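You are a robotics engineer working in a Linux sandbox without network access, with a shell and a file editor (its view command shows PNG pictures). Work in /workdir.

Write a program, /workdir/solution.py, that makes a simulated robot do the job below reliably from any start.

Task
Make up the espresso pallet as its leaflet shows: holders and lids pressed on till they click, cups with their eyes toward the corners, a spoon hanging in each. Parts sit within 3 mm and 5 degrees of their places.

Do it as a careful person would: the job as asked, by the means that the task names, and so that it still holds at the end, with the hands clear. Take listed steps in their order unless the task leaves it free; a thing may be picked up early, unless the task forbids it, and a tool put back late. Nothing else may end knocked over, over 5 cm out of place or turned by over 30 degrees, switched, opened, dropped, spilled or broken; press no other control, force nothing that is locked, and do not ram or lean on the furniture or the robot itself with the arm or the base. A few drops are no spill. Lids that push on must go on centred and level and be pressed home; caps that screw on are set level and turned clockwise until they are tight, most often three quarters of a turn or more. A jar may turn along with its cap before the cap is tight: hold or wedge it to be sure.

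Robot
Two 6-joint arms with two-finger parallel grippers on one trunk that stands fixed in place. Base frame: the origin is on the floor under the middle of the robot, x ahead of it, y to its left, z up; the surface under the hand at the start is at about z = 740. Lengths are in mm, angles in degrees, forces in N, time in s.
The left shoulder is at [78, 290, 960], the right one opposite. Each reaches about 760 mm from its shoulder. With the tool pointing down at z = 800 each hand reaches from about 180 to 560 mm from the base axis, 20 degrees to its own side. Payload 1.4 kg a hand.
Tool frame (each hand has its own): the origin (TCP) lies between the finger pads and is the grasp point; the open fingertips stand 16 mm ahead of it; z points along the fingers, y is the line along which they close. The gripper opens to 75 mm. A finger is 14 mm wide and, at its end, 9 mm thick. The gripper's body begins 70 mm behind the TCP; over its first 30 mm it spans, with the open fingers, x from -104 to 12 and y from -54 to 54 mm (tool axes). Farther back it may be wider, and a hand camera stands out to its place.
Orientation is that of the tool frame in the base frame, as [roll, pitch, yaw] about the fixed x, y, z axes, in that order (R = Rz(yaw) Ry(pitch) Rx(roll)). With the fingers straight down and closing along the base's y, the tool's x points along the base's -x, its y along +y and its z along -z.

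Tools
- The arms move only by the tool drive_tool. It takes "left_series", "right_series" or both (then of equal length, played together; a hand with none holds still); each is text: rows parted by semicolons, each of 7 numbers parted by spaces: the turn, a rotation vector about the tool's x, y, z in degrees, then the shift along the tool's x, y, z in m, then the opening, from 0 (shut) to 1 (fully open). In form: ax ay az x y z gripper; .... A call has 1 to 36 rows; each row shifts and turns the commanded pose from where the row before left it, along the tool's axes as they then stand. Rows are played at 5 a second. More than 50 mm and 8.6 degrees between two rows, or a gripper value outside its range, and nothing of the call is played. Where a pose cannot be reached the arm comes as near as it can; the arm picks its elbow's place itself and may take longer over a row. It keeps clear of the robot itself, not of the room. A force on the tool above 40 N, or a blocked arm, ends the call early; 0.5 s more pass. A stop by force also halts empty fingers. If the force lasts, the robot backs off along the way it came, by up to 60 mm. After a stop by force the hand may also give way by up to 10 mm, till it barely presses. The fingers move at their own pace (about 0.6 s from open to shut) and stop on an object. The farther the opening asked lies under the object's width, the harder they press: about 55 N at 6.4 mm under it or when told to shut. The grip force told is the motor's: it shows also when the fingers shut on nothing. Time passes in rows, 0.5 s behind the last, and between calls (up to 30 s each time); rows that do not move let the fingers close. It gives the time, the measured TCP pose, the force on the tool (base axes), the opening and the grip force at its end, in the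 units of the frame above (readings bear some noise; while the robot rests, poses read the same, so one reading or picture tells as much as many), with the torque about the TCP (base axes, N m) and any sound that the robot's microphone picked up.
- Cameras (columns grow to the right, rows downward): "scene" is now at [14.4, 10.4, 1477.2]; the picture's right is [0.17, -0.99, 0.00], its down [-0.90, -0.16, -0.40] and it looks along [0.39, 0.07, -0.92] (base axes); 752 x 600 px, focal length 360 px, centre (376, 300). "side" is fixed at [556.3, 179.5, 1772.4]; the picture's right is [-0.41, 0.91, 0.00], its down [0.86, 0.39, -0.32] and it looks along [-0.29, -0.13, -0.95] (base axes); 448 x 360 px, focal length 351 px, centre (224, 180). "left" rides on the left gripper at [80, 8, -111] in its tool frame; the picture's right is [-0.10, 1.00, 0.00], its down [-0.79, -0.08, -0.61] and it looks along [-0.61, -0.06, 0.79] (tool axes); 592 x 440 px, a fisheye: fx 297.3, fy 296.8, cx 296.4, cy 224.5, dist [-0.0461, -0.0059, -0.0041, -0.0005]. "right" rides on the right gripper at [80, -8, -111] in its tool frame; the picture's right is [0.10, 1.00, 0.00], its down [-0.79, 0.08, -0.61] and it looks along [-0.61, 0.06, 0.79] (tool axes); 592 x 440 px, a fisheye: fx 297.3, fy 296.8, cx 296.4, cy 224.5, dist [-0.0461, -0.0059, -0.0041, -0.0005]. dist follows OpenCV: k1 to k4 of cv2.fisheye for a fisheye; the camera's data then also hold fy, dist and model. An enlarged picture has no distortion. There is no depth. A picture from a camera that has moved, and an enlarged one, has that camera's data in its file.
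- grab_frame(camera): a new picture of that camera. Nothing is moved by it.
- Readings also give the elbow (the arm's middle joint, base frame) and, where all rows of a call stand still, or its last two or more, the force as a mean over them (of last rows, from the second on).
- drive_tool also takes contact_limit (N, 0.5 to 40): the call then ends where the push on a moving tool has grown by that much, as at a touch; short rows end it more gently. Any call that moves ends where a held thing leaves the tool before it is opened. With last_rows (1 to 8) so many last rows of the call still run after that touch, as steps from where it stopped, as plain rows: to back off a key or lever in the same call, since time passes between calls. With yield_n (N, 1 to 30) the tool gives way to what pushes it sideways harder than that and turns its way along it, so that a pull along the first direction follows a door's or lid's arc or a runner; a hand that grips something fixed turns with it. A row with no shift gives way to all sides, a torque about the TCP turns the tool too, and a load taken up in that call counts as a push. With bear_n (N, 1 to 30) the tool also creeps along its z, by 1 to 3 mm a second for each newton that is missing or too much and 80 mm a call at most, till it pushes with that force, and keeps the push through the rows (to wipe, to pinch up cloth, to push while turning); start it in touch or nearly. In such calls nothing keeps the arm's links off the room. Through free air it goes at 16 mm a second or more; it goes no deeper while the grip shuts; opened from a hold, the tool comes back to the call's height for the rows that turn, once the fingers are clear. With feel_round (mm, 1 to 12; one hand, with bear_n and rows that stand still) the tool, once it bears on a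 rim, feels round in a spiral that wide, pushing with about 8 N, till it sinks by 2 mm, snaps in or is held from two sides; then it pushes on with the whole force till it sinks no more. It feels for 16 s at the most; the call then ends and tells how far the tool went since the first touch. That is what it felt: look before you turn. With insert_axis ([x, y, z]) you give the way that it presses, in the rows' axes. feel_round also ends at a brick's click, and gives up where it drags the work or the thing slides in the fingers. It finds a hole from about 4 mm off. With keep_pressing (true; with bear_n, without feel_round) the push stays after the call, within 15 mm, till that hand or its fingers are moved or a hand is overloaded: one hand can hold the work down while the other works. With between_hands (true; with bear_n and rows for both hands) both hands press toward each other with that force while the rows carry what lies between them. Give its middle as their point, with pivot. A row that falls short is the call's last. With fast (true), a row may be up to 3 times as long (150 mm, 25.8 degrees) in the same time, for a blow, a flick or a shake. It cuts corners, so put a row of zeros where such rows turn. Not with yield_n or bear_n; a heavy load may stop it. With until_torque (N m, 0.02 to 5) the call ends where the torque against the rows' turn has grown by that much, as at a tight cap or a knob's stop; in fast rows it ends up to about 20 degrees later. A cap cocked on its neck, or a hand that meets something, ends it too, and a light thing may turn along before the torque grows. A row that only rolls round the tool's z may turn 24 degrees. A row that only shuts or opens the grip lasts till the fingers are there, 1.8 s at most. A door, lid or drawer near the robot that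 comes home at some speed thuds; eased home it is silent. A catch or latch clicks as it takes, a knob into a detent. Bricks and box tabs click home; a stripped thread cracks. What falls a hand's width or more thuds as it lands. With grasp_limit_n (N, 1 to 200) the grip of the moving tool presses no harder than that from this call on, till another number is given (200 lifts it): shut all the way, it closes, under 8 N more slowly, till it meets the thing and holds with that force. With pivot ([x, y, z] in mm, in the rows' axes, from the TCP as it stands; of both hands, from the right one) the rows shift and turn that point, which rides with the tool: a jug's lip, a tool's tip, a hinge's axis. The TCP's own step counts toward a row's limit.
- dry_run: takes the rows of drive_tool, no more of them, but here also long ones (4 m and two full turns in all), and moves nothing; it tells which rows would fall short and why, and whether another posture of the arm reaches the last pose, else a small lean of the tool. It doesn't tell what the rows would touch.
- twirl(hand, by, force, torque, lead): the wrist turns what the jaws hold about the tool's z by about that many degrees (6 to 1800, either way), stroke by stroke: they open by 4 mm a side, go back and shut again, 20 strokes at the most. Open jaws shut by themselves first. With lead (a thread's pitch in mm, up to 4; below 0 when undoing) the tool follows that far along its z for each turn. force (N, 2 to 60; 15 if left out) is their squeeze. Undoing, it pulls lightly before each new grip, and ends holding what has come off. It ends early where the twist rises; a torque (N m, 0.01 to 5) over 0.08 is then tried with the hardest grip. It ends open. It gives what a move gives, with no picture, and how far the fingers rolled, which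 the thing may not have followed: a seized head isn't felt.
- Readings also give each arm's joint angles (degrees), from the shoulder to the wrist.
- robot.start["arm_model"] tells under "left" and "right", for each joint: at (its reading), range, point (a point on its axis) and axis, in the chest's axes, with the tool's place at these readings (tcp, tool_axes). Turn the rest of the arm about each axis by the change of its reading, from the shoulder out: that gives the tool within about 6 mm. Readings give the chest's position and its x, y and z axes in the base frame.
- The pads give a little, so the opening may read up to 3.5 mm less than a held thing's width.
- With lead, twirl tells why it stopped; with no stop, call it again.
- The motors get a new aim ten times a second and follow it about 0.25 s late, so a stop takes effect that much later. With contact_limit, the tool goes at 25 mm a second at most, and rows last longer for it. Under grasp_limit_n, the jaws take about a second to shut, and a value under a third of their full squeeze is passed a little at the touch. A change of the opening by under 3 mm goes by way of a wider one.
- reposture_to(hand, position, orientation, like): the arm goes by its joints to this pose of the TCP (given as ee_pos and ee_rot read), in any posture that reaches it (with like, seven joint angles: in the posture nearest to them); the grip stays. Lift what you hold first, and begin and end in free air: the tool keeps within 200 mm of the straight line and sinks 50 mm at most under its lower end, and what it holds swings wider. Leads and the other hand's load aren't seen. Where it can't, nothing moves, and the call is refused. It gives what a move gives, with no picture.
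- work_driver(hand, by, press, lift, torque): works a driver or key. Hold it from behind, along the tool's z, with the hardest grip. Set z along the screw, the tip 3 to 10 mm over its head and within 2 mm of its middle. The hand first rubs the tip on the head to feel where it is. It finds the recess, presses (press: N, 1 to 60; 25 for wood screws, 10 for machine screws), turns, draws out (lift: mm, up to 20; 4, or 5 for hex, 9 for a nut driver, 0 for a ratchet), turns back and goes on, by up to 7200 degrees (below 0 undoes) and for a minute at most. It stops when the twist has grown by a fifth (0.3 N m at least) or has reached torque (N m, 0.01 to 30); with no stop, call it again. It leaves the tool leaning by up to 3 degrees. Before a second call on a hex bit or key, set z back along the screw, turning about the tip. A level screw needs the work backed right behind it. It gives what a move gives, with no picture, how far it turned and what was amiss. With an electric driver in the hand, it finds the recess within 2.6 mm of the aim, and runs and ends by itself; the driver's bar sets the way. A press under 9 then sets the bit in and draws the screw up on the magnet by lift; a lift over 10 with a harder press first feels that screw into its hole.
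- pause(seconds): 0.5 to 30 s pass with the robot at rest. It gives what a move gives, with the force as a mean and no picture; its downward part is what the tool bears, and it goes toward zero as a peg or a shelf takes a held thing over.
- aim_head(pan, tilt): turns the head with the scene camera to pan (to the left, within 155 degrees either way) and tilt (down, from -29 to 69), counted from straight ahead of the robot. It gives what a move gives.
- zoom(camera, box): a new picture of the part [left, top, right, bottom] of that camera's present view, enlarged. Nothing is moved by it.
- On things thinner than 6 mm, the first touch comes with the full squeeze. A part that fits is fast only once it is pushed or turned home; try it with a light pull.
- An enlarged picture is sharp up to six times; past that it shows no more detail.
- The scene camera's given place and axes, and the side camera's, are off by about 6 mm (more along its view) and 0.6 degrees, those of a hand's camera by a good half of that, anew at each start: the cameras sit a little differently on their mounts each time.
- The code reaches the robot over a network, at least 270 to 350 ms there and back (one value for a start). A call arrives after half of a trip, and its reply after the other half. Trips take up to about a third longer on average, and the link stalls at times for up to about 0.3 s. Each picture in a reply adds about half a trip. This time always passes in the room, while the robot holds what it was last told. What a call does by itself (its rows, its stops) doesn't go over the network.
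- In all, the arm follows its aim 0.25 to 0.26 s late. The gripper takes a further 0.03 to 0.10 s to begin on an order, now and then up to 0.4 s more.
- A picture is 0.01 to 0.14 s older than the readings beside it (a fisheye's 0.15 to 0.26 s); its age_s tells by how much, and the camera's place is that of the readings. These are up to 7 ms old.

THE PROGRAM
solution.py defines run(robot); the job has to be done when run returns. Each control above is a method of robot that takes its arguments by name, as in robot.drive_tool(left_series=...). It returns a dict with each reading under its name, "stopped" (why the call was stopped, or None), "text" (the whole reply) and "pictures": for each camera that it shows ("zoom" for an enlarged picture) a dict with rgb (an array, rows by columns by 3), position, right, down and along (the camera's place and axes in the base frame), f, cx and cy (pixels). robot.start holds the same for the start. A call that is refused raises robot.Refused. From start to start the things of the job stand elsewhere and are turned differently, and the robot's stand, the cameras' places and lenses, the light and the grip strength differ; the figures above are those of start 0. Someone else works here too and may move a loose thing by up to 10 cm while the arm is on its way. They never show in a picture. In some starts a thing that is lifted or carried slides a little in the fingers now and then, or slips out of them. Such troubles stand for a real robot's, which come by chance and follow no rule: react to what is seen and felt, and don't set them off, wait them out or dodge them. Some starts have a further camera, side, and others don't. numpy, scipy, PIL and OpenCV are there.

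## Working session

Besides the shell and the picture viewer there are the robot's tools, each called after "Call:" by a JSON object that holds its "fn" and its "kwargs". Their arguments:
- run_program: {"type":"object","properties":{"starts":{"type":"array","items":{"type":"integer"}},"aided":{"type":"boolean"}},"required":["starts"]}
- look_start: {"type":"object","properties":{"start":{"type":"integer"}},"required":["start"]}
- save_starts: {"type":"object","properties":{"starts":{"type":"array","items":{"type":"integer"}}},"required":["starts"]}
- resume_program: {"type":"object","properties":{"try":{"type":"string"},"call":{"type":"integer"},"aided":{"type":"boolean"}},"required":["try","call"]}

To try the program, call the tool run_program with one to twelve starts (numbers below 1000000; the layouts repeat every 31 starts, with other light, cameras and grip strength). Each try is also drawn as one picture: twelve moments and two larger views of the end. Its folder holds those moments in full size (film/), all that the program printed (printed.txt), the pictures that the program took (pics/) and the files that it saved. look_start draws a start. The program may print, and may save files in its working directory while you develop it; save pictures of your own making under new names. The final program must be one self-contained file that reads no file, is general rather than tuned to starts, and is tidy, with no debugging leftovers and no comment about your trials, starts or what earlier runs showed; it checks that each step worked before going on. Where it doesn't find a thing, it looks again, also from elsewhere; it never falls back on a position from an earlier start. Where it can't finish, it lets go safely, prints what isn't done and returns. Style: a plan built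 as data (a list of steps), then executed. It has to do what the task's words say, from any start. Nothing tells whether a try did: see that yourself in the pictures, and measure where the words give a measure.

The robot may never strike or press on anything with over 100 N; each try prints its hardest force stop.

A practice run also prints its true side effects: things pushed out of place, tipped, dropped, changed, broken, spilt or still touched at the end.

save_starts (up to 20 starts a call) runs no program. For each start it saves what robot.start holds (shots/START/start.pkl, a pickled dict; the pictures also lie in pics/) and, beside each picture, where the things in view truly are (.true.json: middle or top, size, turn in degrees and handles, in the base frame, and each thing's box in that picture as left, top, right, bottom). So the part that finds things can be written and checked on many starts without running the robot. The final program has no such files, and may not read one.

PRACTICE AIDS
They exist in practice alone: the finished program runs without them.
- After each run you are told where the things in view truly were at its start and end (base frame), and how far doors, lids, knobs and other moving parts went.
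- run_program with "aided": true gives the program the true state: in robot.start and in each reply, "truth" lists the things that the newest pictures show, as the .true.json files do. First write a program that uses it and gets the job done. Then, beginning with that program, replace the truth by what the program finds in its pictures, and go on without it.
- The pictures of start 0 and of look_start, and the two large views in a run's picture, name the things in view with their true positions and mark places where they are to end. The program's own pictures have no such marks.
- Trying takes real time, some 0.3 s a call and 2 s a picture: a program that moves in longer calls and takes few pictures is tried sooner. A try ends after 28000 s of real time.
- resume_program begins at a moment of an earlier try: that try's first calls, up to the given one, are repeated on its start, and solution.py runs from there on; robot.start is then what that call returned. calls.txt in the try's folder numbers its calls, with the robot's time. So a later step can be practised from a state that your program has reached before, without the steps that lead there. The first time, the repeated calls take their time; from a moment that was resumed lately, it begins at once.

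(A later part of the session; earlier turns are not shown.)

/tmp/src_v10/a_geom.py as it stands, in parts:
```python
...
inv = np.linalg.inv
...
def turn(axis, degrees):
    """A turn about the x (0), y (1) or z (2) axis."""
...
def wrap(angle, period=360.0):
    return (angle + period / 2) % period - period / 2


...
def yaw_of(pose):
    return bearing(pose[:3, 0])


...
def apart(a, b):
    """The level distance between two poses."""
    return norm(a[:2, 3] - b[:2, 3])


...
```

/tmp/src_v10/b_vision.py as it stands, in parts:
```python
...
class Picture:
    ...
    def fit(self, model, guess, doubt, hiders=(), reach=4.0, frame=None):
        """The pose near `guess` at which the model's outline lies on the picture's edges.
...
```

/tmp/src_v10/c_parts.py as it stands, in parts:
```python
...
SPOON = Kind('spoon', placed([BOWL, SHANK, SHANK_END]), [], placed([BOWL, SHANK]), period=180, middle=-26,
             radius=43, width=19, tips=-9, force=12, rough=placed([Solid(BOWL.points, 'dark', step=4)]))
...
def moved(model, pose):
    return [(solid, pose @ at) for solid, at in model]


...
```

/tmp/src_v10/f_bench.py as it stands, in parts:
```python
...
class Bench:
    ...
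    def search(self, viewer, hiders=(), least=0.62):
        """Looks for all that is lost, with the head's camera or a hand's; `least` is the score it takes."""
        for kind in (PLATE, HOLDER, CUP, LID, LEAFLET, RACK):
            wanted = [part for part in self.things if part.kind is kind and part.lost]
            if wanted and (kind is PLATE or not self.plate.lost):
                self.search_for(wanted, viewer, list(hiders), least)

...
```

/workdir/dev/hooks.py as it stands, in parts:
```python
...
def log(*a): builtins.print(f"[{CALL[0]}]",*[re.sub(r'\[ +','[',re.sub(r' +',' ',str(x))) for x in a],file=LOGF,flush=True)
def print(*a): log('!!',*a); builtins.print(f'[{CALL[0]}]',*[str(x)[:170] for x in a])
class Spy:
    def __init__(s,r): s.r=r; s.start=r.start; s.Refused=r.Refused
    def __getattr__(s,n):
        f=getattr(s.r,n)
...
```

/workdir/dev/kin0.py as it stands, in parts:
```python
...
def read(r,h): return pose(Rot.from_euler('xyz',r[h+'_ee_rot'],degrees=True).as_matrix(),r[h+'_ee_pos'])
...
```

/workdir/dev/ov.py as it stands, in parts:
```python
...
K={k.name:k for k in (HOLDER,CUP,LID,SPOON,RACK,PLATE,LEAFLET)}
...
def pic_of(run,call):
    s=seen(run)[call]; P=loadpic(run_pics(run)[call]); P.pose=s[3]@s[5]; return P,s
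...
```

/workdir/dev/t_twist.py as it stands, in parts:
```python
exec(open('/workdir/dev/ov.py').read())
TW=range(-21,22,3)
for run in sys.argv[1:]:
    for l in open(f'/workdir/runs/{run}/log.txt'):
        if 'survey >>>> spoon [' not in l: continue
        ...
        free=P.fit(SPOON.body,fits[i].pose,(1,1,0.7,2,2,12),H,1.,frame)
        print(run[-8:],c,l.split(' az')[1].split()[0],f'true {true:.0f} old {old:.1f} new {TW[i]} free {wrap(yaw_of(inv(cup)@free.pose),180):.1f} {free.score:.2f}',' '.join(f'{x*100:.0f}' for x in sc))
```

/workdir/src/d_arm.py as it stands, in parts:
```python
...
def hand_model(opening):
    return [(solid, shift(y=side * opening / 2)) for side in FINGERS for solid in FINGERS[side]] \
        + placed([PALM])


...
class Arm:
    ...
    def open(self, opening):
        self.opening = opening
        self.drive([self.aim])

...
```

View /tmp/m.png

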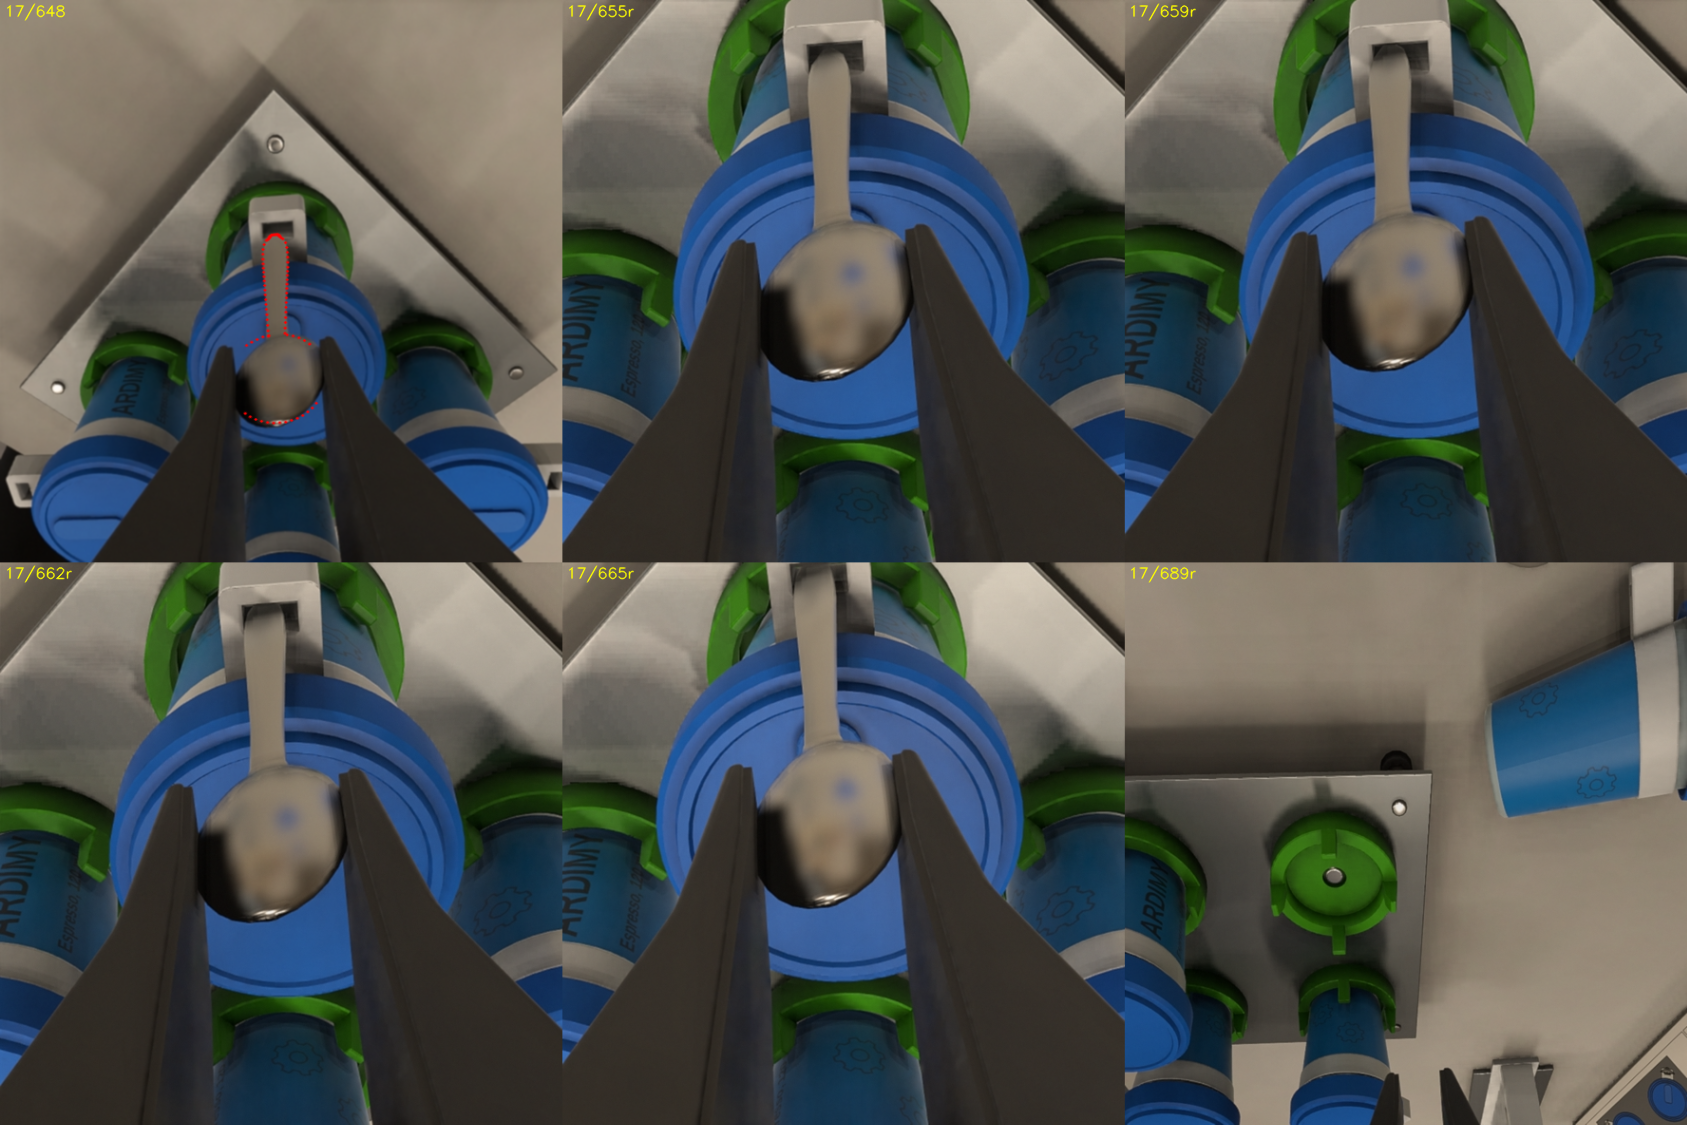

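```bash
cd /workdir; cat > dev/t_w.py <<'E'
import re,sys,glob
for f in sorted(sum([glob.glob(f'/workdir/runs/{r}_start*/log.txt') for r in sys.argv[1:]],[])):
    run=f.split('/')[-2]; T={int(l.split()[0]):float(l.split()[1]) for l in open(f.replace('log.txt','calls.txt')) if l.split() and l.split()[0].isdigit()}
    cur=None
    def flush():
        if cur and cur['w']: print(run[:3],run[9:],cur['c'],cur['h'],' '.join(cur['w']),cur['x'])
    for l in open(f):
        m=re.match(r'\[(\d+)\] (.*)',l)
        if not m: continue
        c,t=int(m[1]),m[2]
        if '====' in t:
            flush(); cur=None
            m=re.search(r'move (\w+) spoon \[(.*?)\] (h\S+ p\S+) .* (H\S+) base (\w+) drop (\d+) cost (\S+)',t)
            if m: cur=dict(c=c,h=f"{m[1][0]} {'R' if float(m[2].split()[0])>470 and float(m[2].split()[1])<20 else 'C'} {m[3]:10s} {m[4]:5s} c{m[7]:5s}|",w=[],x='',t0=None,last=None,smax=0)
        elif cur:
            m=re.search(r"grasp_limit_n': 12.* w (\S+)",t)
            if m: cur['t0']=T.get(c,0); cur['w'].append(m[1]); cur['last']=m[1]
            m=re.search(r'sight_load spoon \w* ?w(\S+) .* (\d\.\d\d)/\d+ *$',t)
            if m and cur['t0'] and m[1]!=cur['last']: cur['w'].append(f"{m[1]}@{T.get(c,0)-cur['t0']:.0f}"); cur['last']=m[1]
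            if m: cur['sc']=m[2]
            m=re.match(r'strays (\S+)',t)
            if m and m[1]!='EXC': cur['smax']=max(cur['smax'],float(m[1]))
            if t.startswith('seat spoon') and cur['t0']: cur['x']+=f" [{t.split()[2]} {t.split()[3]} {T.get(c,0)-cur['t0']:.0f}s sc{cur.get('sc')} s{cur['smax']}]"
            if '!!' in t: cur['x']+=' !!'+t[-70:-35]
    flush()
E
python3 dev/t_w.py 022 023 024 025
```

```text
022 41 484 r R h0 p38     H180  c7.5  | 17.9  [True n26 42s sc0.97 s1.5]
022 41 543 l C h-180 p16  H-0   c12.2 | 17.8  [True n23 47s sc0.95 s0.9]
022 41 606 r R h0 p45     H180  c8.0  | 18.5  [True n26 44s sc0.90 s1.6]
022 41 664 l C h-180 p8   H-180 c6.0  | 17.9  [True n25 46s sc0.85 s1.0]
022 41 724 r R h0 p45     H180  c8.2  | 17.9 17.7@14  [True n27 50s sc0.96 sinf]
022 41 788 l C h-180 p-0  H180  c7.1  | 17.9  [True n25 42s sc0.95 s1.6]
022 41 843 r R h0 p49     H180  c8.7  | 18.5 18.4@15  [True n25 45s sc0.35 s1.3]
022 42 489 r R h0 p31     H-180 c7.0  | 18.1 18.3@4  [True n26 46s sc0.96 s0.9]
022 42 549 l C h-180 p16  H-0   c12.1 | 18.1  [True n27 48s sc0.97 s1.0]
022 42 610 r R h0 p31     H180  c7.0  | 17.9 17.8@4  [False n11 32s sc0.96 sinf] [True n25 68s sc0.91 sinf]
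022 42 689 l C h-180 p8   H180  c6.0  | 18.4 17.7@4  [True n25 45s sc0.90 s0.6]
022 42 745 r R h0 p31     H180  c7.0  | 18.1  [True n24 44s sc0.90 s1.0]
022 42 804 l C h-180 p-0  H-180 c7.5  | 18.2  [True n24 43s sc0.90 s1.6]
022 42 860 r R h0 p31     H-180 c7.1  | 18.1  [True n24 52s sc0.92 s0.8]
022 65 456 r R h0 p16     H180  c6.2  | 17.9  [True n26 46s sc0.93 s2.7]
022 65 519 l C h0 p8      H0    c8.4  | 18.2  [True n24 42s sc0.97 s0.8]
022 65 575 r R h0 p16     H180  c6.4  | 18.1 17.9@4  [False n10 39s sc0.92 s6.1] [True n28 80s sc0.95 s6.1]
022 65 672 l C h0 p-0     H-0   c8.0  | 18.0 17.9@12 18.1@49 17.7@55  [False n5 34s sc0.77 s6.5] [EXC n1 60s sc0.83 s6.5] !!!! Trouble with the spoon at corner
022 65 760 l R h0 p31     H-180 c8.8  | 18.0  [True n27 48s sc0.96 s1.6] !!le with the spoon at corner 3: the 
022 65 825 r R h0 p24     H-180 c6.7  | 17.7  [True n27 54s sc0.93 s2.0]
022 67 531 r C h0 p31     H-0   c29.3 | 18.0  [True n26 48s sc0.94 s0.9]
022 67 595 r C h0 p8      H180  c5.9  | 18.1  [True n24 46s sc0.81 s0.8]
022 67 657 l C h0 p8      H180  c7.4  | 18.1  !!spoon at corner 3: the spoon does n [False n10 28s sc0.29 s7.1] [False n11 54s sc0.38 s7.1] [True n25 83s sc0.29 s7.1]
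022 67 778 l C h0 p8      H180  c11.7 | 0.0  !!!! Trouble with the spoon at corn
022 67 835 r C h0 p8      H180  c6.5  | 18.4 18.3@4  [True n26 51s sc0.94 s0.8]
022 67 1034 r R h0 p31     H0    c25.3 | 18.2  [True n25 54s sc0.98 s0.9]
022 67 1176 l C h-180 p8   H180  c8.4  | 18.1 17.9@4  [True n27 49s sc0.32 s1.8] !!!! Trouble with the spoon at corne
022 67 1252 r C h0 p8      H180  c8.7  | 18.1 17.9@4  [True n25 47s sc0.97 s0.5]
022 67 1436 l C h0 p16     H-180 c8.7  | 18.0  [True n26 49s sc0.95 s0.5]
022 67 1510 r R h0 p38     H-180 c9.7  | 17.4  !!le with the spoon at corner 2: the 
022 67 1536 l R h0 p31     H180  c13.3 | 17.0  !!le with the spoon at corner 2: the 
022 67 1564 r C h-180 p31  H-180 c12.4 | 18.6  !!le with the spoon at corner 2: the 
022 67 1613 l C h0 p8      H-180 c7.6  | 18.3 18.1@4  [False n11 32s sc0.38 sinf] [False n10 52s sc0.30 sinf] [EXC n4 63s sc0.48 sinf] !!!! s_time()>11
023 66 505 r R h0 p38     H-180 c7.5  | 18.2  [True n25 47s sc0.93 s0.8]
023 66 573 l C h0 p8      H-0   c11.2 | 18.1 17.7@6  [True n25 48s sc0.96 s0.5]
023 66 647 r R h0 p38     H-180 c7.7  | 18.3  [True n27 59s sc0.95 s1.0]
023 66 726 l C h0 p8      H0    c14.3 | 18.4 18.3@6  [True n26 54s sc0.98 s0.6]
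023 66 791 l R h0 p49     H-180 c8.8  | 18.1  [True n27 60s sc0.95 s0.6]
023 66 864 r R h0 p45     H-180 c8.0  | 18.1  [True n24 47s sc0.90 s0.6]
023 66 971 l C h0 p16     H-0   c25.9 | 18.6  !!le with the spoon at corner 2: the 
023 93 497 r R h0 p-0     H180  c10.2 | 18.0  [True n13 45s sc0.98 s1.2]
023 93 564 l R h0 p31     H-180 c8.5  | 18.3  [True n26 54s sc0.90 s0.7]
023 93 633 r R h0 p8      H180  c5.7  | 18.2  [True n25 56s sc0.90 s1.0]
023 93 704 r R h0 p8      H-180 c5.8  | 18.0  [True n24 53s sc0.84 s2.3]
023 96 499 r R h0 p16     H-180 c6.2  | 18.2  [True n26 49s sc0.97 s1.7]
023 96 561 l C h0 p8      H-0   c8.1  | 18.0  [True n27 53s sc0.96 s1.3]
023 96 636 r R h0 p16     H-180 c6.5  | 18.0  !! held thing left the tool; the comm
023 96 695 r R h0 p31     H180  c6.9  | 18.1  [True n25 48s sc0.96 s0.8]
023 96 758 l C h0 p-0     H-0   c7.5  | 18.3  !!le with the spoon at corner 1: the 
023 96 790 l C h-180 p-0  H-0   c10.6 | 18.2  !! held thing left the tool; the comm
023 96 848 r R h0 p31     H180  c7.1  | 18.1  [True n26 49s sc0.95 s0.6]
023 96 911 l C h0 p-0     H0    c10.6 | 18.0  !!le with the spoon at corner 1: the 
023 96 950 l C h0 p8      H0    c14.8 | 17.9  [True n23 43s sc0.96 s1.3]
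023 96 1012 l C h0 p-8     H-180 c10.1 | 17.9  [True n25 48s sc0.88 s1.3]
023 96 1075 l C h0 p8      H-180 c6.4  | 17.8  [True n26 64s sc0.93 s0.8]
023 96 1189 l C h0 p-0     H0    c13.0 | 17.8  [True n25 45s sc0.96 s1.6]
023 96 1251 l C h0 p16     H-180 c9.4  | 17.9  [True n25 63s sc0.84 s0.8]
023 96 1417 l C h0 p8      H-180 c9.1  | 18.3 18.0@6  [True n25 50s sc0.84 s0.8]
023 96 1485 l C h0 p-0     H0    c14.4 | 17.6  [True n26 47s sc0.98 s1.7]
023 96 1556 l C h0 p-0     H-0   c12.5 | 18.0  [True n27 48s sc0.98 s0.9]
023 98 745 r C h0 p31     H0    c26.5 | 18.0  [True n27 48s sc0.96 s1.3]
023 98 810 r C h0 p8      H-180 c5.9  | 18.4 17.9@5  [True n27 48s sc0.90 s0.6]
023 98 880 l C h0 p8      H180  c7.4  | 18.3  [False n12 49s sc0.90 s3.5] [False n12 78s sc0.87 s7.8] [False n11 104s sc0.84 s7.8] [True n27 143s sc0.88 s7.8]
023 98 1025 r R h0 p8      H-180 c6.6  | 18.3 17.1@31  !!e with the spoon at corner 2: the r [True n29 70s sc0.70 s0]
023 98 1100 r R h0 p24     H-180 c7.1  | 18.5 18.1@5  [True n26 65s sc0.94 s1.2]
023 98 1180 r R h0 p8      H-180 c6.4  | 18.2  [True n24 58s sc0.93 s1.6]
024 12 456 r R h0 p16     H180  c6.3  | 18.3  [True n24 45s sc0.91 s1.0]
024 12 515 l C h0 p16     H-0   c12.4 | 18.0  [True n26 48s sc0.96 s0.8]
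024 12 582 l R h0 p53     H180  c9.9  | 18.1  [True n26 57s sc0.88 s0.6]
024 12 651 r R h0 p16     H-180 c6.4  | 17.9  [True n25 48s sc0.90 s1.0]
024 12 715 l C h0 p-0     H180  c7.8  | 18.0 17.9@6  [True n25 64s sc0.94 s0.8]
024 12 785 r R h0 p24     H-180 c6.5  | 18.0  [True n24 46s sc0.95 s0.8]
024 13 458 r R h0 p31     H-180 c7.3  | 18.0  [True n26 49s sc0.96 s1.1]
024 13 525 l C h0 p16     H-0   c12.1 | 17.9  [True n26 52s sc0.96 s1.3]
024 13 589 r R h0 p38     H-180 c7.5  | 17.7  [True n24 48s sc0.98 s0.9]
024 13 648 l C h0 p8      H0    c8.7  | 17.9  [True n24 46s sc0.96 s0.7]
024 13 708 l R h0 p49     H180  c9.1  | 18.3  [True n24 53s sc0.91 s0.8]
024 13 768 l C h0 p8      H-180 c6.1  | 18.0  [True n25 58s sc0.91 s1.3]
024 13 874 l C h0 p8      H180  c7.6  | 18.1  [True n24 51s sc0.80 s1.6]
024 13 963 l C h0 p8      H-180 c7.5  | 18.3 18.2@6  [True n24 53s sc0.90 s0.5]
024 13 1041 l C h0 p8      H180  c6.6  | 18.7 18.3@6  [True n24 53s sc0.87 s1.3]
024 13 1103 l C h0 p8      H-180 c6.8  | 18.0  [True n24 51s sc0.95 s0.9]
024 13 1180 l C h0 p8      H180  c7.8  | 18.5 18.4@6  [True n25 54s sc0.88 s0.6]
024 13 1272 l C h0 p8      H-180 c7.8  | 18.6  !!le with the spoon at corner 4: the 
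024 13 1306 l C h0 p8      H-180 c9.6  | 18.0 17.7@6  [True n25 54s sc0.89 s0.6]
024 14 621 r R h0 p45     H0    c44.1 | 18.2  [True n25 42s sc0.96 s1.3]
024 14 692 l C h0 p38     H0    c82.0 | 18.1 17.7@15  [True n30 52s sc0.90 s4.0]
024 14 758 r R h0 p31     H180  c7.4  | 18.1  [True n26 47s sc0.97 s1.4]
024 14 826 l C h0 p8      H180  c8.0  | 17.6  [True n24 59s sc0.88 s1.5]
024 14 894 r R h0 p45     H-0   c44.5 | 18.4 18.3@4  [True n28 45s sc0.95 s1.6]
024 14 961 r R h0 p38     H180  c7.5  | 18.3  [True n25 52s sc0.94 s1.5]
024 15 473 r R h0 p31     H180  c7.1  | 18.0  [True n25 50s sc0.93 s2.3]
024 15 535 l C h0 p16     H0    c12.6 | 17.8  [True n27 49s sc0.97 s0.5]
024 15 599 l R h0 p49     H180  c9.4  | 18.0  [True n25 58s sc0.97 s1.8]
024 15 670 r R h0 p31     H180  c7.3  | 17.9  [True n26 58s sc0.95 s1.0]
024 15 745 l C h0 p-0     H-180 c7.9  | 18.6  !!le with the spoon at corner 1: the 
024 15 780 l C h-180 p-0  H-180 c9.8  | 18.2  [True n25 47s sc0.96 s0.8]
024 15 847 r R h0 p38     H-180 c7.4  | 18.2  [True n25 51s sc0.96 s1.8]
025 16 456 r R h0 p24     H180  c6.6  | 18.1  [True n24 45s sc0.94 s0.8]
025 16 516 l C h0 p24     H0    c21.6 | 18.2  [True n24 48s sc0.93 s1.0]
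025 16 578 r R h0 p24     H180  c6.8  | 18.0  [True n24 49s sc0.96 s1.0]
025 16 647 l C h-180 p-0  H180  c9.0  | 18.1  [True n27 46s sc0.90 s1.3]
025 16 709 l R h0 p53     H-180 c9.9  | 18.1  [True n26 53s sc0.93 s1.4]
025 16 772 r R h0 p31     H180  c6.9  | 18.2  [True n26 47s sc0.93 s0.8]
025 17 545 r R h0 p16     H-180 c6.0  | 18.2  [True n25 54s sc0.94 s0.9]
025 17 614 l C h0 p-0     H180  c8.7  | 18.0 17.6@24  [EXC n17 56s sc0.83 s6.2] !! held thing left the tool; the comm
025 17 695 r R h-13 p24   H167  c22.9 | 17.4  [True n26 56s sc0.90 s0.9]
025 17 771 l R h0 p53     H180  c10.7 | 18.3  [True n25 52s sc0.96 s1.0]
025 17 840 r R h0 p16     H-180 c6.1  | 18.3  [True n25 57s sc0.95 s0.8] !!!! Trouble with the cup at cor !!!! Trouble with the cup at cor !!!! Trouble with the cup at cor !!!! Trouble with the cup at cor !!!! Stopped: the c !!!! Not done: t
025 18 464 r R h0 p24     H-180 c6.6  | 18.0  [True n25 48s sc0.91 s1.1]
025 18 526 l C h-180 p8   H0    c13.1 | 18.2 18.1@22  [True n26 52s sc0.96 s1.4]
025 18 596 r R h0 p31     H180  c6.9  | 17.9  [True n25 54s sc0.96 s0.9]
025 18 669 l C h0 p8      H0    c8.9  | 17.8  [True n25 43s sc0.97 s0.7]
025 18 733 l R h0 p49     H180  c9.6  | 18.3  [True n24 48s sc0.95 s0.9]
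025 18 796 r R h0 p38     H180  c7.7  | 18.0  [True n25 48s sc0.96 s1.1]
025 44 469 r R h0 p31     H-180 c7.4  | 18.2 18.5@17  [True n27 58s sc0.94 s0.8]
025 44 537 l C h-180 p-0  H0    c10.2 | 18.3  [True n26 50s sc0.99 s0.7]
025 44 600 r R h0 p38     H-180 c7.5  | 18.3  [True n25 48s sc0.98 s0.6]
025 44 661 l C h0 p16     H-0   c14.7 | 18.1 18.2@6  [True n26 48s sc0.96 s1.0]
025 44 727 l R h0 p49     H180  c9.1  | 18.0  [True n27 66s sc0.85 s1.4]
025 44 799 r R h13 p45    H-167 c22.3 | 14.5  !! held thing left the tool; the comm
025 44 830 l R h-13 p49   H167  c24.5 | 17.9 17.0@6  !! held thing left the tool; the comm
```

```bash
cd /workdir; export OMP_NUM_THREADS=1 OPENBLAS_NUM_THREADS=1; cat > dev/t_twist2.py <<'E'
exec(open('/workdir/dev/ov.py').read())
TW=range(-24,25,4)
for run in sys.argv[1:]:
    n=0;head=''
    for l in open(f'/workdir/runs/{run}/log.txt'):
        if '====' in l: n=0; head=' '.join(re.findall(r' (h\S+ p\S+) ',l))
        if 'sight_load spoon' not in l: continue
        n+=1
        if n not in (2,3,4): continue
        c=int(l[1:l.index(']')])
        try: P,s=pic_of(run,c)
        except KeyError: continue
        pose=s[7]
        H=moved(hand_model(s[4]),s[3])+[q for nm,p in s[8] if nm!='leaflet' and not(nm=='spoon' and apart(p,pose)<12) for q in moved(K[nm].bulk,p)]
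        fits=[P.fit(SPOON.body,pose@turn(2,t),(.5,.5,.5,1,1,1),H,1.5,pose) for t in TW]
        sc=np.array([f.score for f in fits]); i=np.argmax(sc-abs(np.array(TW))/300)
        free=P.fit(SPOON.body,fits[i].pose,(.5,.5,.5,1,1,6),H,1.,pose)
        print(run[:3],run[9:],c,n,f'{head:10s} w{s[4]} new {TW[i]:3d} free {wrap(yaw_of(inv(pose)@free.pose),180):5.1f} sp{free.spread[5]:.1f} {free.score:.2f}',' '.join(f'{x*100:.0f}' for x in sc))
E
python3 dev/t_twist2.py 025_start17 025_start44 024_start14 > /tmp/a.txt & python3 dev/t_twist2.py 023_start98 022_start65 025_start18 > /tmp/b.txt; wait; cat /tmp/a.txt /tmp/b.txt
```

```text
025 17 565 2 h0 p16     w18.2 new  -4 free  -1.3 sp3.1 0.90 81 82 83 83 88 92 90 92 89 88 77 75 78
025 17 569 3 h0 p16     w18.2 new   0 free  -0.5 sp3.2 0.94 84 86 86 88 95 96 95 95 92 91 84 84 84
025 17 574 4 h0 p16     w18.2 new  -4 free  -1.3 sp3.2 0.95 80 84 86 86 92 95 93 93 94 88 84 84 81
025 17 634 2 h0 p-0     w18.0 new   0 free  -2.0 sp3.1 0.95 81 79 80 87 89 92 95 94 85 85 79 81 82
025 17 639 3 h0 p-0     w17.6 new  16 free  15.4 sp2.7 0.98 83 84 80 84 81 84 87 90 89 92 96 94 91
025 17 644 4 h0 p-0     w17.6 new  12 free  13.7 sp2.8 0.95 79 79 79 79 77 79 86 87 87 93 94 83 85
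025 17 724 2 h-13 p24   w17.4 new   0 free   0.6 sp3.3 0.96 83 86 89 89 94 96 96 96 96 94 88 85 87
025 17 730 3 h-13 p24   w17.4 new   4 free   2.5 sp3.4 0.97 85 85 86 87 94 94 95 96 96 90 91 91 88
025 17 734 4 h-13 p24   w17.4 new   4 free   2.4 sp3.4 0.96 85 87 88 91 93 95 96 97 96 92 90 91 89
025 17 794 2 h0 p53     w18.3 new  -4 free  -5.9 sp4.5 0.96 92 95 96 94 96 96 95 96 97 96 96 96 91
025 17 799 3 h0 p53     w18.3 new   0 free   0.7 sp4.1 0.97 90 94 94 96 95 96 96 96 96 95 96 95 93
025 17 804 4 h0 p53     w18.3 new  -4 free  -3.9 sp4.3 0.96 92 94 95 96 97 96 95 95 94 95 96 96 90
025 17 869 2 h0 p16     w18.3 new   0 free  -0.6 sp3.0 0.61 57 51 53 52 60 61 60 61 56 55 46 46 51
025 17 874 3 h0 p16     w18.3 new   0 free  -0.5 sp3.2 0.94 84 87 86 88 93 96 96 95 94 93 86 82 80
025 17 879 4 h0 p16     w18.3 new   0 free  -0.5 sp2.9 0.92 78 77 80 85 88 93 92 92 91 86 79 75 80
025 44 490 2 h0 p31     w18.2 new  -8 free  -5.3 sp4.3 0.95 87 88 93 97 96 93 93 94 93 90 89 87 83
025 44 494 3 h0 p31     w18.5 new   4 free   4.3 sp3.4 0.98 89 90 91 93 94 95 96 98 98 94 93 87 86
025 44 499 4 h0 p31     w18.5 new   0 free  -0.6 sp3.7 0.96 87 85 89 92 93 94 94 95 95 93 93 86 86
025 44 557 2 h-180 p-0  w18.3 new   0 free   0.1 sp2.6 0.96 74 75 76 77 83 96 98 96 86 81 77 75 75
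025 44 562 3 h-180 p-0  w18.3 new   0 free   0.5 sp2.2 0.99 74 75 74 76 83 96 99 99 91 78 74 72 75
025 44 566 4 h-180 p-0  w18.3 new   0 free   0.6 sp2.2 0.98 73 73 74 76 82 96 98 99 90 78 74 75 73
025 44 620 2 h0 p38     w18.3 new  -4 free  -2.8 sp4.0 0.95 87 89 92 93 95 96 94 91 95 96 93 92 92
025 44 624 3 h0 p38     w18.3 new   0 free  -0.8 sp3.9 0.96 87 89 90 91 92 94 96 97 93 94 89 86 89
025 44 629 4 h0 p38     w18.3 new   0 free  -0.4 sp3.9 0.97 90 89 93 95 95 96 97 96 95 96 93 92 89
025 44 685 2 h0 p16     w18.2 new   0 free   0.9 sp3.3 0.95 80 80 82 88 89 90 96 94 95 88 85 86 84
025 44 689 3 h0 p16     w18.2 new   0 free   1.1 sp3.2 0.98 81 80 82 87 91 92 97 95 96 93 88 85 83
025 44 693 4 h0 p16     w18.2 new   4 free   2.4 sp2.8 0.96 79 80 81 89 91 91 96 98 97 93 87 88 80
025 44 748 2 h0 p49     w18.0 new   0 free   1.7 sp4.7 0.90 83 89 88 90 90 91 90 89 90 90 91 89 83
025 44 752 3 h0 p49     w18.0 new   0 free  -0.5 sp4.3 0.95 91 93 94 95 95 94 96 95 95 95 95 93 90
025 44 757 4 h0 p49     w18.0 new   4 free   4.8 sp4.5 0.90 90 93 93 90 89 89 89 90 91 90 91 89 89
025 44 845 2 h-13 p49   w17.0 new  -4 free  -3.9 sp5.7 0.26 23 21 22 24 26 28 26 27 27 29 28 27 23
024 14 649 2 h0 p45     w18.2 new   0 free  -1.0 sp4.0 0.95 88 90 93 95 95 95 95 95 95 95 95 93 93
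024 14 653 3 h0 p45     w18.2 new  -4 free  -2.5 sp4.1 0.94 88 89 93 97 98 98 96 95 96 97 98 95 93
024 14 658 4 h0 p45     w18.2 new   0 free  -0.7 sp4.0 0.95 86 88 92 97 97 97 96 97 96 96 98 94 93
024 14 711 2 h0 p38     w18.1 new  -4 free  -3.6 sp3.8 0.94 90 91 92 93 94 94 92 92 91 90 88 86 83
024 14 715 3 h0 p38     w17.7 new -12 free  -9.7 sp4.2 0.97 91 95 96 96 94 90 91 92 89 89 90 87 88
024 14 720 4 h0 p38     w17.7 new -12 free  -9.5 sp4.5 0.95 89 94 96 95 92 91 90 89 88 87 84 91 84
024 14 784 2 h0 p31     w18.1 new   0 free  -0.3 sp3.8 0.92 83 84 85 91 94 93 92 89 92 91 90 89 85
024 14 788 3 h0 p31     w18.1 new   0 free  -0.1 sp3.4 0.98 87 86 91 94 98 98 98 98 95 93 89 89 87
024 14 793 4 h0 p31     w18.1 new   0 free  -0.6 sp3.3 0.97 87 87 91 93 98 98 97 95 97 93 90 88 88
024 14 847 2 h0 p8      w17.6 new   0 free  -0.9 sp3.5 0.94 81 89 88 88 95 94 94 92 89 86 86 80 81
024 14 851 3 h0 p8      w17.6 new  -8 free  -6.6 sp3.0 0.94 82 87 87 90 97 92 94 86 84 82 83 81 84
024 14 855 4 h0 p8      w17.6 new  -8 free  -6.7 sp3.0 0.95 80 86 87 94 96 94 93 86 84 83 84 81 82
024 14 915 2 h0 p45     w18.3 new -12 free -10.5 sp4.6 0.97 90 94 96 98 95 95 93 92 95 96 97 96 94
024 14 919 3 h0 p45     w18.3 new  -8 free  -5.5 sp4.4 0.96 91 93 95 98 97 93 93 94 95 95 97 95 93
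024 14 924 4 h0 p45     w18.3 new   0 free  -1.0 sp4.1 0.95 88 90 95 97 98 95 96 96 98 97 98 95 91
024 14 983 2 h0 p38     w18.3 new   0 free  -0.9 sp3.7 0.94 86 87 90 90 93 94 94 90 96 98 91 91 88
024 14 987 3 h0 p38     w18.3 new   0 free  -0.6 sp3.8 0.96 90 89 92 94 94 95 96 96 98 97 92 89 88
024 14 992 4 h0 p38     w18.3 new  -4 free  -2.8 sp4.0 0.94 90 87 92 93 94 95 93 94 95 93 89 90 89
023 98 766 2 h0 p31     w18.0 new   0 free  -0.5 sp3.3 0.97 86 84 89 95 96 98 97 94 95 92 90 88 87
023 98 770 3 h0 p31     w18.0 new   0 free   0.1 sp3.3 0.97 85 84 88 93 95 97 98 96 96 91 91 88 87
023 98 775 4 h0 p31     w18.0 new   0 free  -0.2 sp3.2 0.96 81 81 85 91 95 96 96 92 94 89 87 87 85
023 98 838 2 h0 p8      w17.9 new  -4 free  -1.7 sp2.6 0.86 67 69 72 73 77 87 85 83 76 72 67 67 71
023 98 842 3 h0 p8      w17.9 new   0 free  -0.4 sp2.6 0.97 80 80 83 87 91 97 96 95 89 81 79 80 83
023 98 846 4 h0 p8      w17.9 new   0 free  -0.8 sp2.6 0.90 77 75 83 83 87 92 91 88 84 78 74 74 77
023 98 908 2 h0 p8      w18.3 new   0 free   1.1 sp2.9 0.94 79 81 85 84 81 92 95 95 93 89 85 82 80
023 98 912 3 h0 p8      w18.3 new   0 free   2.4 sp2.6 0.94 81 83 83 85 84 90 95 96 94 87 81 81 81
023 98 916 4 h0 p8      w18.3 new   0 free   1.8 sp3.2 0.87 74 73 74 75 73 82 86 86 86 84 77 76 78
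023 98 1053 2 h0 p8      w18.3 new   4 free   1.1 sp2.7 0.68 61 57 65 60 65 68 66 70 60 55 55 56 58
023 98 1061 3 h0 p8      w17.1 new -20 free -19.5 sp2.3 0.93 84 93 91 88 86 86 82 83 82 81 86 82 83
023 98 1065 4 h0 p8      w17.1 new -12 free -11.3 sp3.9 0.79 70 82 76 79 76 73 69 66 71 68 70 67 69
023 98 1129 2 h0 p24     w18.1 new   0 free  -0.5 sp3.1 0.71 57 60 61 65 68 70 73 70 70 65 60 61 60
023 98 1134 3 h0 p24     w18.1 new   0 free  -0.5 sp3.2 0.95 88 85 88 90 93 95 95 94 90 90 85 83 82
023 98 1139 4 h0 p24     w18.1 new   0 free  -0.8 sp3.3 0.88 81 75 77 81 88 87 90 87 85 85 80 76 81
023 98 1207 2 h0 p8      w18.2 new   0 free  -0.7 sp2.4 0.74 55 59 67 61 71 76 76 72 73 64 57 58 58
023 98 1211 3 h0 p8      w18.2 new   0 free  -0.5 sp2.5 0.97 80 78 85 84 91 98 97 95 90 82 82 84 84
023 98 1215 4 h0 p8      w18.2 new  -4 free  -1.7 sp2.5 0.90 78 78 86 83 92 96 89 92 86 74 74 72 78
022 65 479 2 h0 p16     w17.9 new   0 free  -0.2 sp2.9 0.95 82 86 89 88 93 96 95 96 92 90 81 83 82
022 65 484 3 h0 p16     w17.9 new  -4 free  -1.4 sp2.8 0.94 82 85 85 87 92 95 93 95 94 87 81 82 83
022 65 539 2 h0 p8      w18.2 new  -4 free  -1.1 sp2.7 0.97 80 78 79 81 90 99 97 96 96 89 88 84 85
022 65 543 3 h0 p8      w18.2 new   0 free   0.3 sp2.5 0.97 85 79 78 81 91 97 97 96 95 89 89 84 85
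022 65 600 2 h0 p16     w17.9 new   0 free   0.0 sp3.0 0.95 84 85 84 89 95 96 95 96 91 91 85 84 81
022 65 605 3 h0 p16     w17.9 new  -4 free  -1.7 sp3.0 0.97 89 85 86 88 94 97 95 95 93 88 85 83 81
022 65 609 4 h0 p16     w17.9 new  -4 free  -1.6 sp3.0 0.95 82 83 83 90 94 97 93 94 92 86 82 85 84
022 65 692 2 h0 p-0     w17.9 new   0 free   0.4 sp3.9 0.60 52 56 64 62 57 63 62 57 63 65 62 51 60
022 65 697 3 h0 p-0     w17.9 new   0 free   0.5 sp4.1 0.68 59 65 67 70 60 62 72 72 69 63 64 65 63
022 65 702 4 h0 p-0     w17.9 new   4 free   3.3 sp3.5 0.68 70 62 68 65 56 62 65 67 57 56 51 51 45
022 65 781 2 h0 p31     w18.0 new   0 free  -0.2 sp3.5 0.98 87 91 91 98 97 98 98 98 99 98 94 87 90
022 65 786 3 h0 p31     w18.0 new   4 free   3.4 sp3.9 0.97 89 92 91 93 94 96 94 97 97 97 92 87 89
022 65 849 2 h0 p24     w17.7 new   0 free  -0.1 sp4.0 0.94 88 86 86 88 91 92 96 92 93 93 90 87 88
022 65 854 3 h0 p24     w17.7 new   0 free  -0.4 sp4.1 0.91 86 87 85 87 88 89 91 90 90 91 90 90 87
022 65 858 4 h0 p24     w17.7 new   0 free  -0.3 sp4.0 0.92 86 85 84 87 91 91 92 90 90 90 88 90 86
025 18 485 2 h0 p24     w18.0 new  -4 free  -2.0 sp3.5 0.85 75 75 76 79 87 86 85 84 83 78 77 77 72
025 18 489 3 h0 p24     w18.0 new   0 free  -0.7 sp3.2 0.97 84 84 86 93 97 97 97 95 93 89 86 81 80
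025 18 494 4 h0 p24     w18.0 new   0 free  -0.7 sp3.4 0.95 82 84 85 90 96 95 95 94 94 89 89 84 85
025 18 549 2 h-180 p8   w18.2 new   0 free  -0.3 sp3.5 0.96 77 80 83 82 88 91 97 95 91 87 81 79 77
025 18 553 3 h-180 p8   w18.2 new   0 free   2.2 sp2.7 0.96 77 76 78 78 87 90 97 98 98 90 85 79 82
025 18 558 4 h-180 p8   w18.1 new   0 free   2.3 sp2.6 0.96 77 77 79 82 87 90 97 97 98 94 82 81 80
025 18 621 2 h0 p31     w17.9 new   0 free  -0.5 sp3.6 0.96 85 85 90 93 93 96 96 93 89 90 89 87 86
025 18 625 3 h0 p31     w17.9 new   0 free  -0.7 sp3.3 0.97 89 88 92 97 99 98 97 98 94 92 91 89 88
025 18 629 4 h0 p31     w17.9 new   0 free  -1.0 sp3.4 0.95 84 86 88 92 95 96 95 94 93 89 90 89 86
025 18 690 2 h0 p8      w17.8 new   0 free   0.1 sp3.0 0.98 80 79 80 85 88 93 98 95 91 89 87 86 83
025 18 694 3 h0 p8      w17.8 new   0 free  -0.2 sp2.7 0.97 81 80 81 85 91 98 97 97 89 91 89 83 83
025 18 699 4 h0 p8      w17.8 new   0 free  -0.2 sp2.7 0.97 80 79 81 86 91 97 97 97 96 92 87 82 82
025 18 755 2 h0 p49     w18.3 new   0 free   0.6 sp4.3 0.96 99 98 97 96 96 95 96 97 98 98 96 94 89
025 18 761 3 h0 p49     w18.3 new   0 free   0.5 sp4.4 0.97 96 97 96 97 94 96 97 97 98 97 96 92 89
025 18 765 4 h0 p49     w18.3 new   0 free   1.6 sp4.6 0.96 94 95 96 95 94 94 95 96 97 97 97 93 88
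025 18 817 2 h0 p38     w18.0 new  -8 free  -6.7 sp4.5 0.95 89 88 90 91 96 93 93 94 93 91 93 90 90
025 18 821 3 h0 p38     w18.0 new   0 free  -1.3 sp4.2 0.92 87 89 91 93 93 92 93 91 93 89 90 88 85
025 18 826 4 h0 p38     w18.0 new   0 free   0.3 sp4.0 0.98 90 90 92 97 97 96 97 98 98 98 92 89 89
```

```bash
cd /workdir; awk -F'[][]' '$2>=830 && $2<=880' runs/025_start16/log.txt | cut -c1-190; grep -h ">>>>" runs/025_start16/log.txt | tail -22 | cut -c1-150;  grep -h ">>>>" runs/025_start18/log.txt | tail -14 | cut -c1-150; grep -n "def confirms" -A8 src/b_vision.py
```

```text
[832] refit plate True [401.2 50.8 767. ] y-0.5 t0.3 d[1.6 -1. -0. -0.3] 0.62/382 0.62/381 0.65/593
[833] refit cup True [356.6 7.2 773.9] y-133.2 t0.9 d[-0.3 -0. 0.2 0.4] 0.74/96 0.74/53 0.71/205
[834] refit spoon True [329.6 -22.7 850. ] y46.6 t7.9 d[-0.8 -2. -0.6 0. ] 0.42/41 0.61/46 0.99/88
[834] sight_spoon True lean [6.1 3.8] tool [19. -20.9 68.5] w 25.2 0.1 truth [] [] 
[834] survey >>>> spoon [-2. -0.8 -0.6 3.9 -6.1 -0. ] az-42 c2 truth [] [] 1.00/38
[834] #### checkpoint 20 the lid at corner 2
[834] #### checkpoint 21 the cup at corner 2
[836] refit plate True [397.9 50.5 765.8] y-0.0 t0.4 d[-3.3 -0.3 -1.2 0.5] 0.57/378 0.56/372 0.51/502
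[837] refit cup True [441.8 6.1 773.9] y-44.1 t0.5 d[-0.3 -1.6 2.9 -0.3] 0.80/105 0.87/52 0.83/243
[837] survey >>>> cup [1.6 -0.4 3.5 -0.1 0.1 0.9] az-40 c2 truth [] [] 0.83/243
[837] inspect >>>> FAULT the cup at corner 2 is too high or low by 3.5 mm 
[837] choose ==== shove left lid [441.9 6.1] h15 p16 -> [441. 7.5 843. ] H-31 base None drop 0 cost 2.8 t1530.1 cpu340 
[840] refit plate True [401.6 48.4 764.5] y0.1 t1.6 d[3.7 -2.1 -2.5 0.1] 0.42/216 0.42/218 0.36/288
[841] refit cup False [445.6 3.9 771.6] y-44.0 t1.6 d[0. 0. 0. -0.] 0.43/60
[842] refit lid False [446.1 2. 839.1] y-45.2 t1.6 d[0. 0. 0. 0.] 0.45/43
[842] shove -0.9 clicks [np.int64(2), np.int64(2), np.int64(2), np.int64(2)] 
[842] !! Trouble with the cup at corner 2: the lid is not to be seen.
[848] refit plate True [398.3 50.7 765.2] y-0.1 t0.4 d[-3.3 2.4 -1.8 -0.2] 0.62/395 0.62/393 0.65/617
[849] refit cup True [442. 5.6 773.7] y-44.5 t0.3 d[-0.1 -0.6 0.4 -0.3] 0.88/117 0.76/44 0.83/247
[849] survey >>>> cup [2. -0.9 3.9 -0.2 -0.1 0.6] az-47 c2 truth [] [] 0.83/247
[849] inspect >>>> FAULT the cup at corner 2 is too high or low by 3.9 mm 
[849] choose ==== shove left lid [442.1 5.9] h0 p16 -> [441.3 7.9 843.4] H-46 base None drop 0 cost 2.8 t1567.6 cpu346 
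[852] refit plate True [398.5 46.5 764.6] y1.2 t1.2 d[0.2 -4.2 -2.4 1.3] 0.54/260 0.54/260 0.56/415
[853] refit cup True [443.4 2.8 774. ] y-43.2 t1.3 d[0.1 0.2 0.1 -0. ] 0.78/107 0.00/0 0.86/172
[854] refit lid True [443.9 4.3 841.6] y-44.6 t1.2 d[-0. 0.1 0.2 -0.2] 0.96/102 1.00/63 0.98/165
[856] refit plate True [398.7 47.6 764.6] y1.3 t0.8 d[0.2 1. 0. 0.1] 0.49/229 0.49/346
[857] refit cup True [443.7 4. 773.7] y-43.1 t0.8 d[0. 0.1 0.1 -0. ] 0.89/116 0.00/0 0.91/172
[858] refit lid True [444. 4.9 841.5] y-44.4 t0.8 d[-0. 0. 0.2 0.1] 1.00/95 1.00/58 0.99/152
[860]  drive {'grasp_limit_n': 200.0} F [-1.5, 1.3, -0.1] z 861.7 w 57.3  
[866] shove -0.6 clicks [np.int64(2), np.int64(2), np.int64(2), np.int64(2)] 
[869] refit plate True [397.3 51.4 765.3] y0.1 t1.4 d[-1.4 3.9 -1.7 -1.2] 0.56/350 0.56/354 0.60/578
[870] refit cup True [440.8 7.7 772.9] y-44.5 t0.5 d[0.2 -0.9 -0.1 0.5] 0.88/119 0.78/46 0.83/251
[870] survey >>>> cup [0.6 -0.2 4. -0.2 -0.8 0.4] az-47 c2 truth [] [] 0.83/251
[870] inspect >>>> FAULT the cup at corner 2 is too high or low by 4.0 mm 
[870] choose ==== shove left lid [440.1 8.8] h-15 p16 -> [439.8 9.4 843.8] H-61 base None drop 0 cost 2.8 t1616.9 cpu354 
[873] refit plate True [399. 45.9 764.4] y0.6 t1.4 d[1.7 -5.5 -2.6 0.5] 0.40/215 0.54/286 0.53/441
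[874] refit cup True [443. 3.2 773.5] y-43.9 t1.7 d[0. 0.2 -0.3 0. ] 0.78/109 0.00/0 0.86/175
[875] refit lid True [443.3 5.2 841.2] y-44.8 t1.6 d[0.1 -0. -0.1 0.3] 0.95/101 1.00/64 0.97/165
[878] refit plate True [398.6 46.1 764.8] y0.6 t1.5 d[-0.4 0.2 0.4 -0. ] 0.53/250 0.53/384
[879] refit cup True [442.6 3.5 773.8] y-43.9 t1.6 d[0.1 0.1 -0.1 -0. ] 0.83/109 0.00/0 0.86/165
[880] refit lid True [442.9 5.4 841.5] y-44.4 t1.4 d[-0. 0. 0. 0.4] 0.98/94 0.92/55 0.95/148
[1015] survey >>>> cup [2.1 -0.1 2.4 -0. 0.3 1.9] az-49 c2 truth [] [] 0.75/224
[1019] survey >>>> spoon [-2.4 -0.5 -0.4 2.6 -7.3 1.9] az-48 c2 truth [] [] 0.82/32
[1019] inspect >>>> FAULT the spoon at corner 4 is tilted by 7.7 degrees 
[1042] straighten >>>> ax0 n23 from [7.2 2.8] [] to [-0. 0.6] [] cup [] 
[1046] survey >>>> spoon [-0. -0. 0. 0.5 -1.6 1.5] az-47 c2 truth [] [] 0.90/38
[1050] survey >>>> cup [0.9 -0.3 4.2 0.2 -0.9 0.1] az-47 c2 truth [] [] 0.85/253
[1050] inspect >>>> FAULT the cup at corner 2 is too high or low by 4.2 mm 
[1062] survey >>>> cup [0.8 -0.5 4.5 0.1 -0.6 0.2] az-47 c2 truth [] [] 0.83/247
[1062] inspect >>>> FAULT the cup at corner 2 is too high or low by 4.5 mm 
[1090] survey >>>> cup [1.1 1.3 0.5 0.4 -1.1 -0. ] az43 NOMARKS c2 truth [] [] 0.71/196
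[1095] survey >>>> spoon [0.3 -0.5 -0.5 1. -0.1 0.6] az-44 c2 truth [] [] 1.00/41
[1099] survey >>>> cup [0.9 0.6 4.2 -2.1 0.3 1.4] az47 c2 truth [] [] 0.82/247
[1099] inspect >>>> FAULT the cup at corner 1 is too high or low by 4.2 mm 
[1121] survey >>>> cup [0.6 -1.9 2.9 0.4 -0.5 -2.1] az-11 c2 truth [] [] 0.79/218
[1125] survey >>>> spoon [0.6 0.2 -0.2 0.4 1.6 0.8] az42 c2 truth [] [] 0.90/36
[1128] survey >>>> cup [0.1 -0.7 1.1 -1. 1.7 0.6] az-48 c2 truth [] [] 0.83/247
[1132] survey >>>> spoon [1.1 0.8 0. -1.6 2. 5.5] az-49 c2 truth [] [] 0.90/37
[1136] survey >>>> cup [0.6 -0.3 0.5 -0. 1.3 1.5] az-49 c2 truth [] [] 0.78/232
[1140] survey >>>> spoon [-0.4 0. -0.1 0.3 -2.1 -2.5] az-49 c2 truth [] [] 0.88/36
[1144] survey >>>> cup [-0.5 1.4 0.6 0.3 1.3 -0.1] az-46 c2 truth [] [] 0.84/248
[1148] survey >>>> spoon [-0.4 0.1 -0.1 0. -1.9 -2.3] az-47 c2 truth [] [] 1.00/42
[1148] >>>> JOB DONE [] 2795 []
[953] inspect >>>> FAULT the cup at corner 4 is turned by 4.7 degrees 
[972] survey >>>> cup [1.7 -0.6 2.6 -1.3 -0.3 -0.6] az-47 c2 truth [] [] 0.76/226
[976] survey >>>> spoon [-1.5 -0.2 -0.6 1.7 -4.5 -1. ] az-47 c2 truth [] [] 0.93/37
[976] inspect >>>> FAULT the spoon at corner 4 is tilted by 4.8 degrees 
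[990] straighten >>>> ax0 n14 from [4.5 1.7] [] to [-0.1 3.5] [] cup [] 
[995] survey >>>> spoon [0.4 -0. -0.2 1.7 1.8 -0.1] az-47 c2 truth [] [] 0.88/37
[999] survey >>>> cup [-0.9 0.6 1.3 0.4 1.3 0.6] az-44 c2 truth [] [] 0.81/238
[1003] survey >>>> spoon [0.5 0. -0.2 1.8 0.8 -0.2] az-45 c2 truth [] [] 0.97/39
[1008] survey >>>> cup [1.2 1.4 1.7 -0.5 -0.1 1.3] az48 c2 truth [] [] 0.82/244
[1013] survey >>>> spoon [0.3 0.2 0. -0.6 1.9 0.8] az47 c2 truth [] [] 0.93/38
[1016] survey >>>> cup [-1.2 -0.1 0.6 -0. 0.4 -0. ] az-56 c2 truth [] [] 0.87/264
[1021] survey >>>> spoon [-0.1 0.2 -0.1 -0.7 -0. 3.7] az-56 c2 truth [] [] 0.92/36
[1026] survey >>>> cup [0.8 -0.7 0.7 0.3 0.8 -1.3] az-54 c2 truth [] [] 0.83/248
[1026] >>>> JOB DONE [] 2471 []
95:    def confirms(self, expected):
96-        """Whether the thing is there; a long outline just where it was expected may match less well."""
97-        least = 0.36 if self.matched > 90 and apart(self.pose, expected) < 7 else 0.5
98-        return self.score > least and self.matched >= 16
99-
100-
101-class Picture:
102-    """A picture with its lens; `pose` is where the camera is taken to be."""
103-
```

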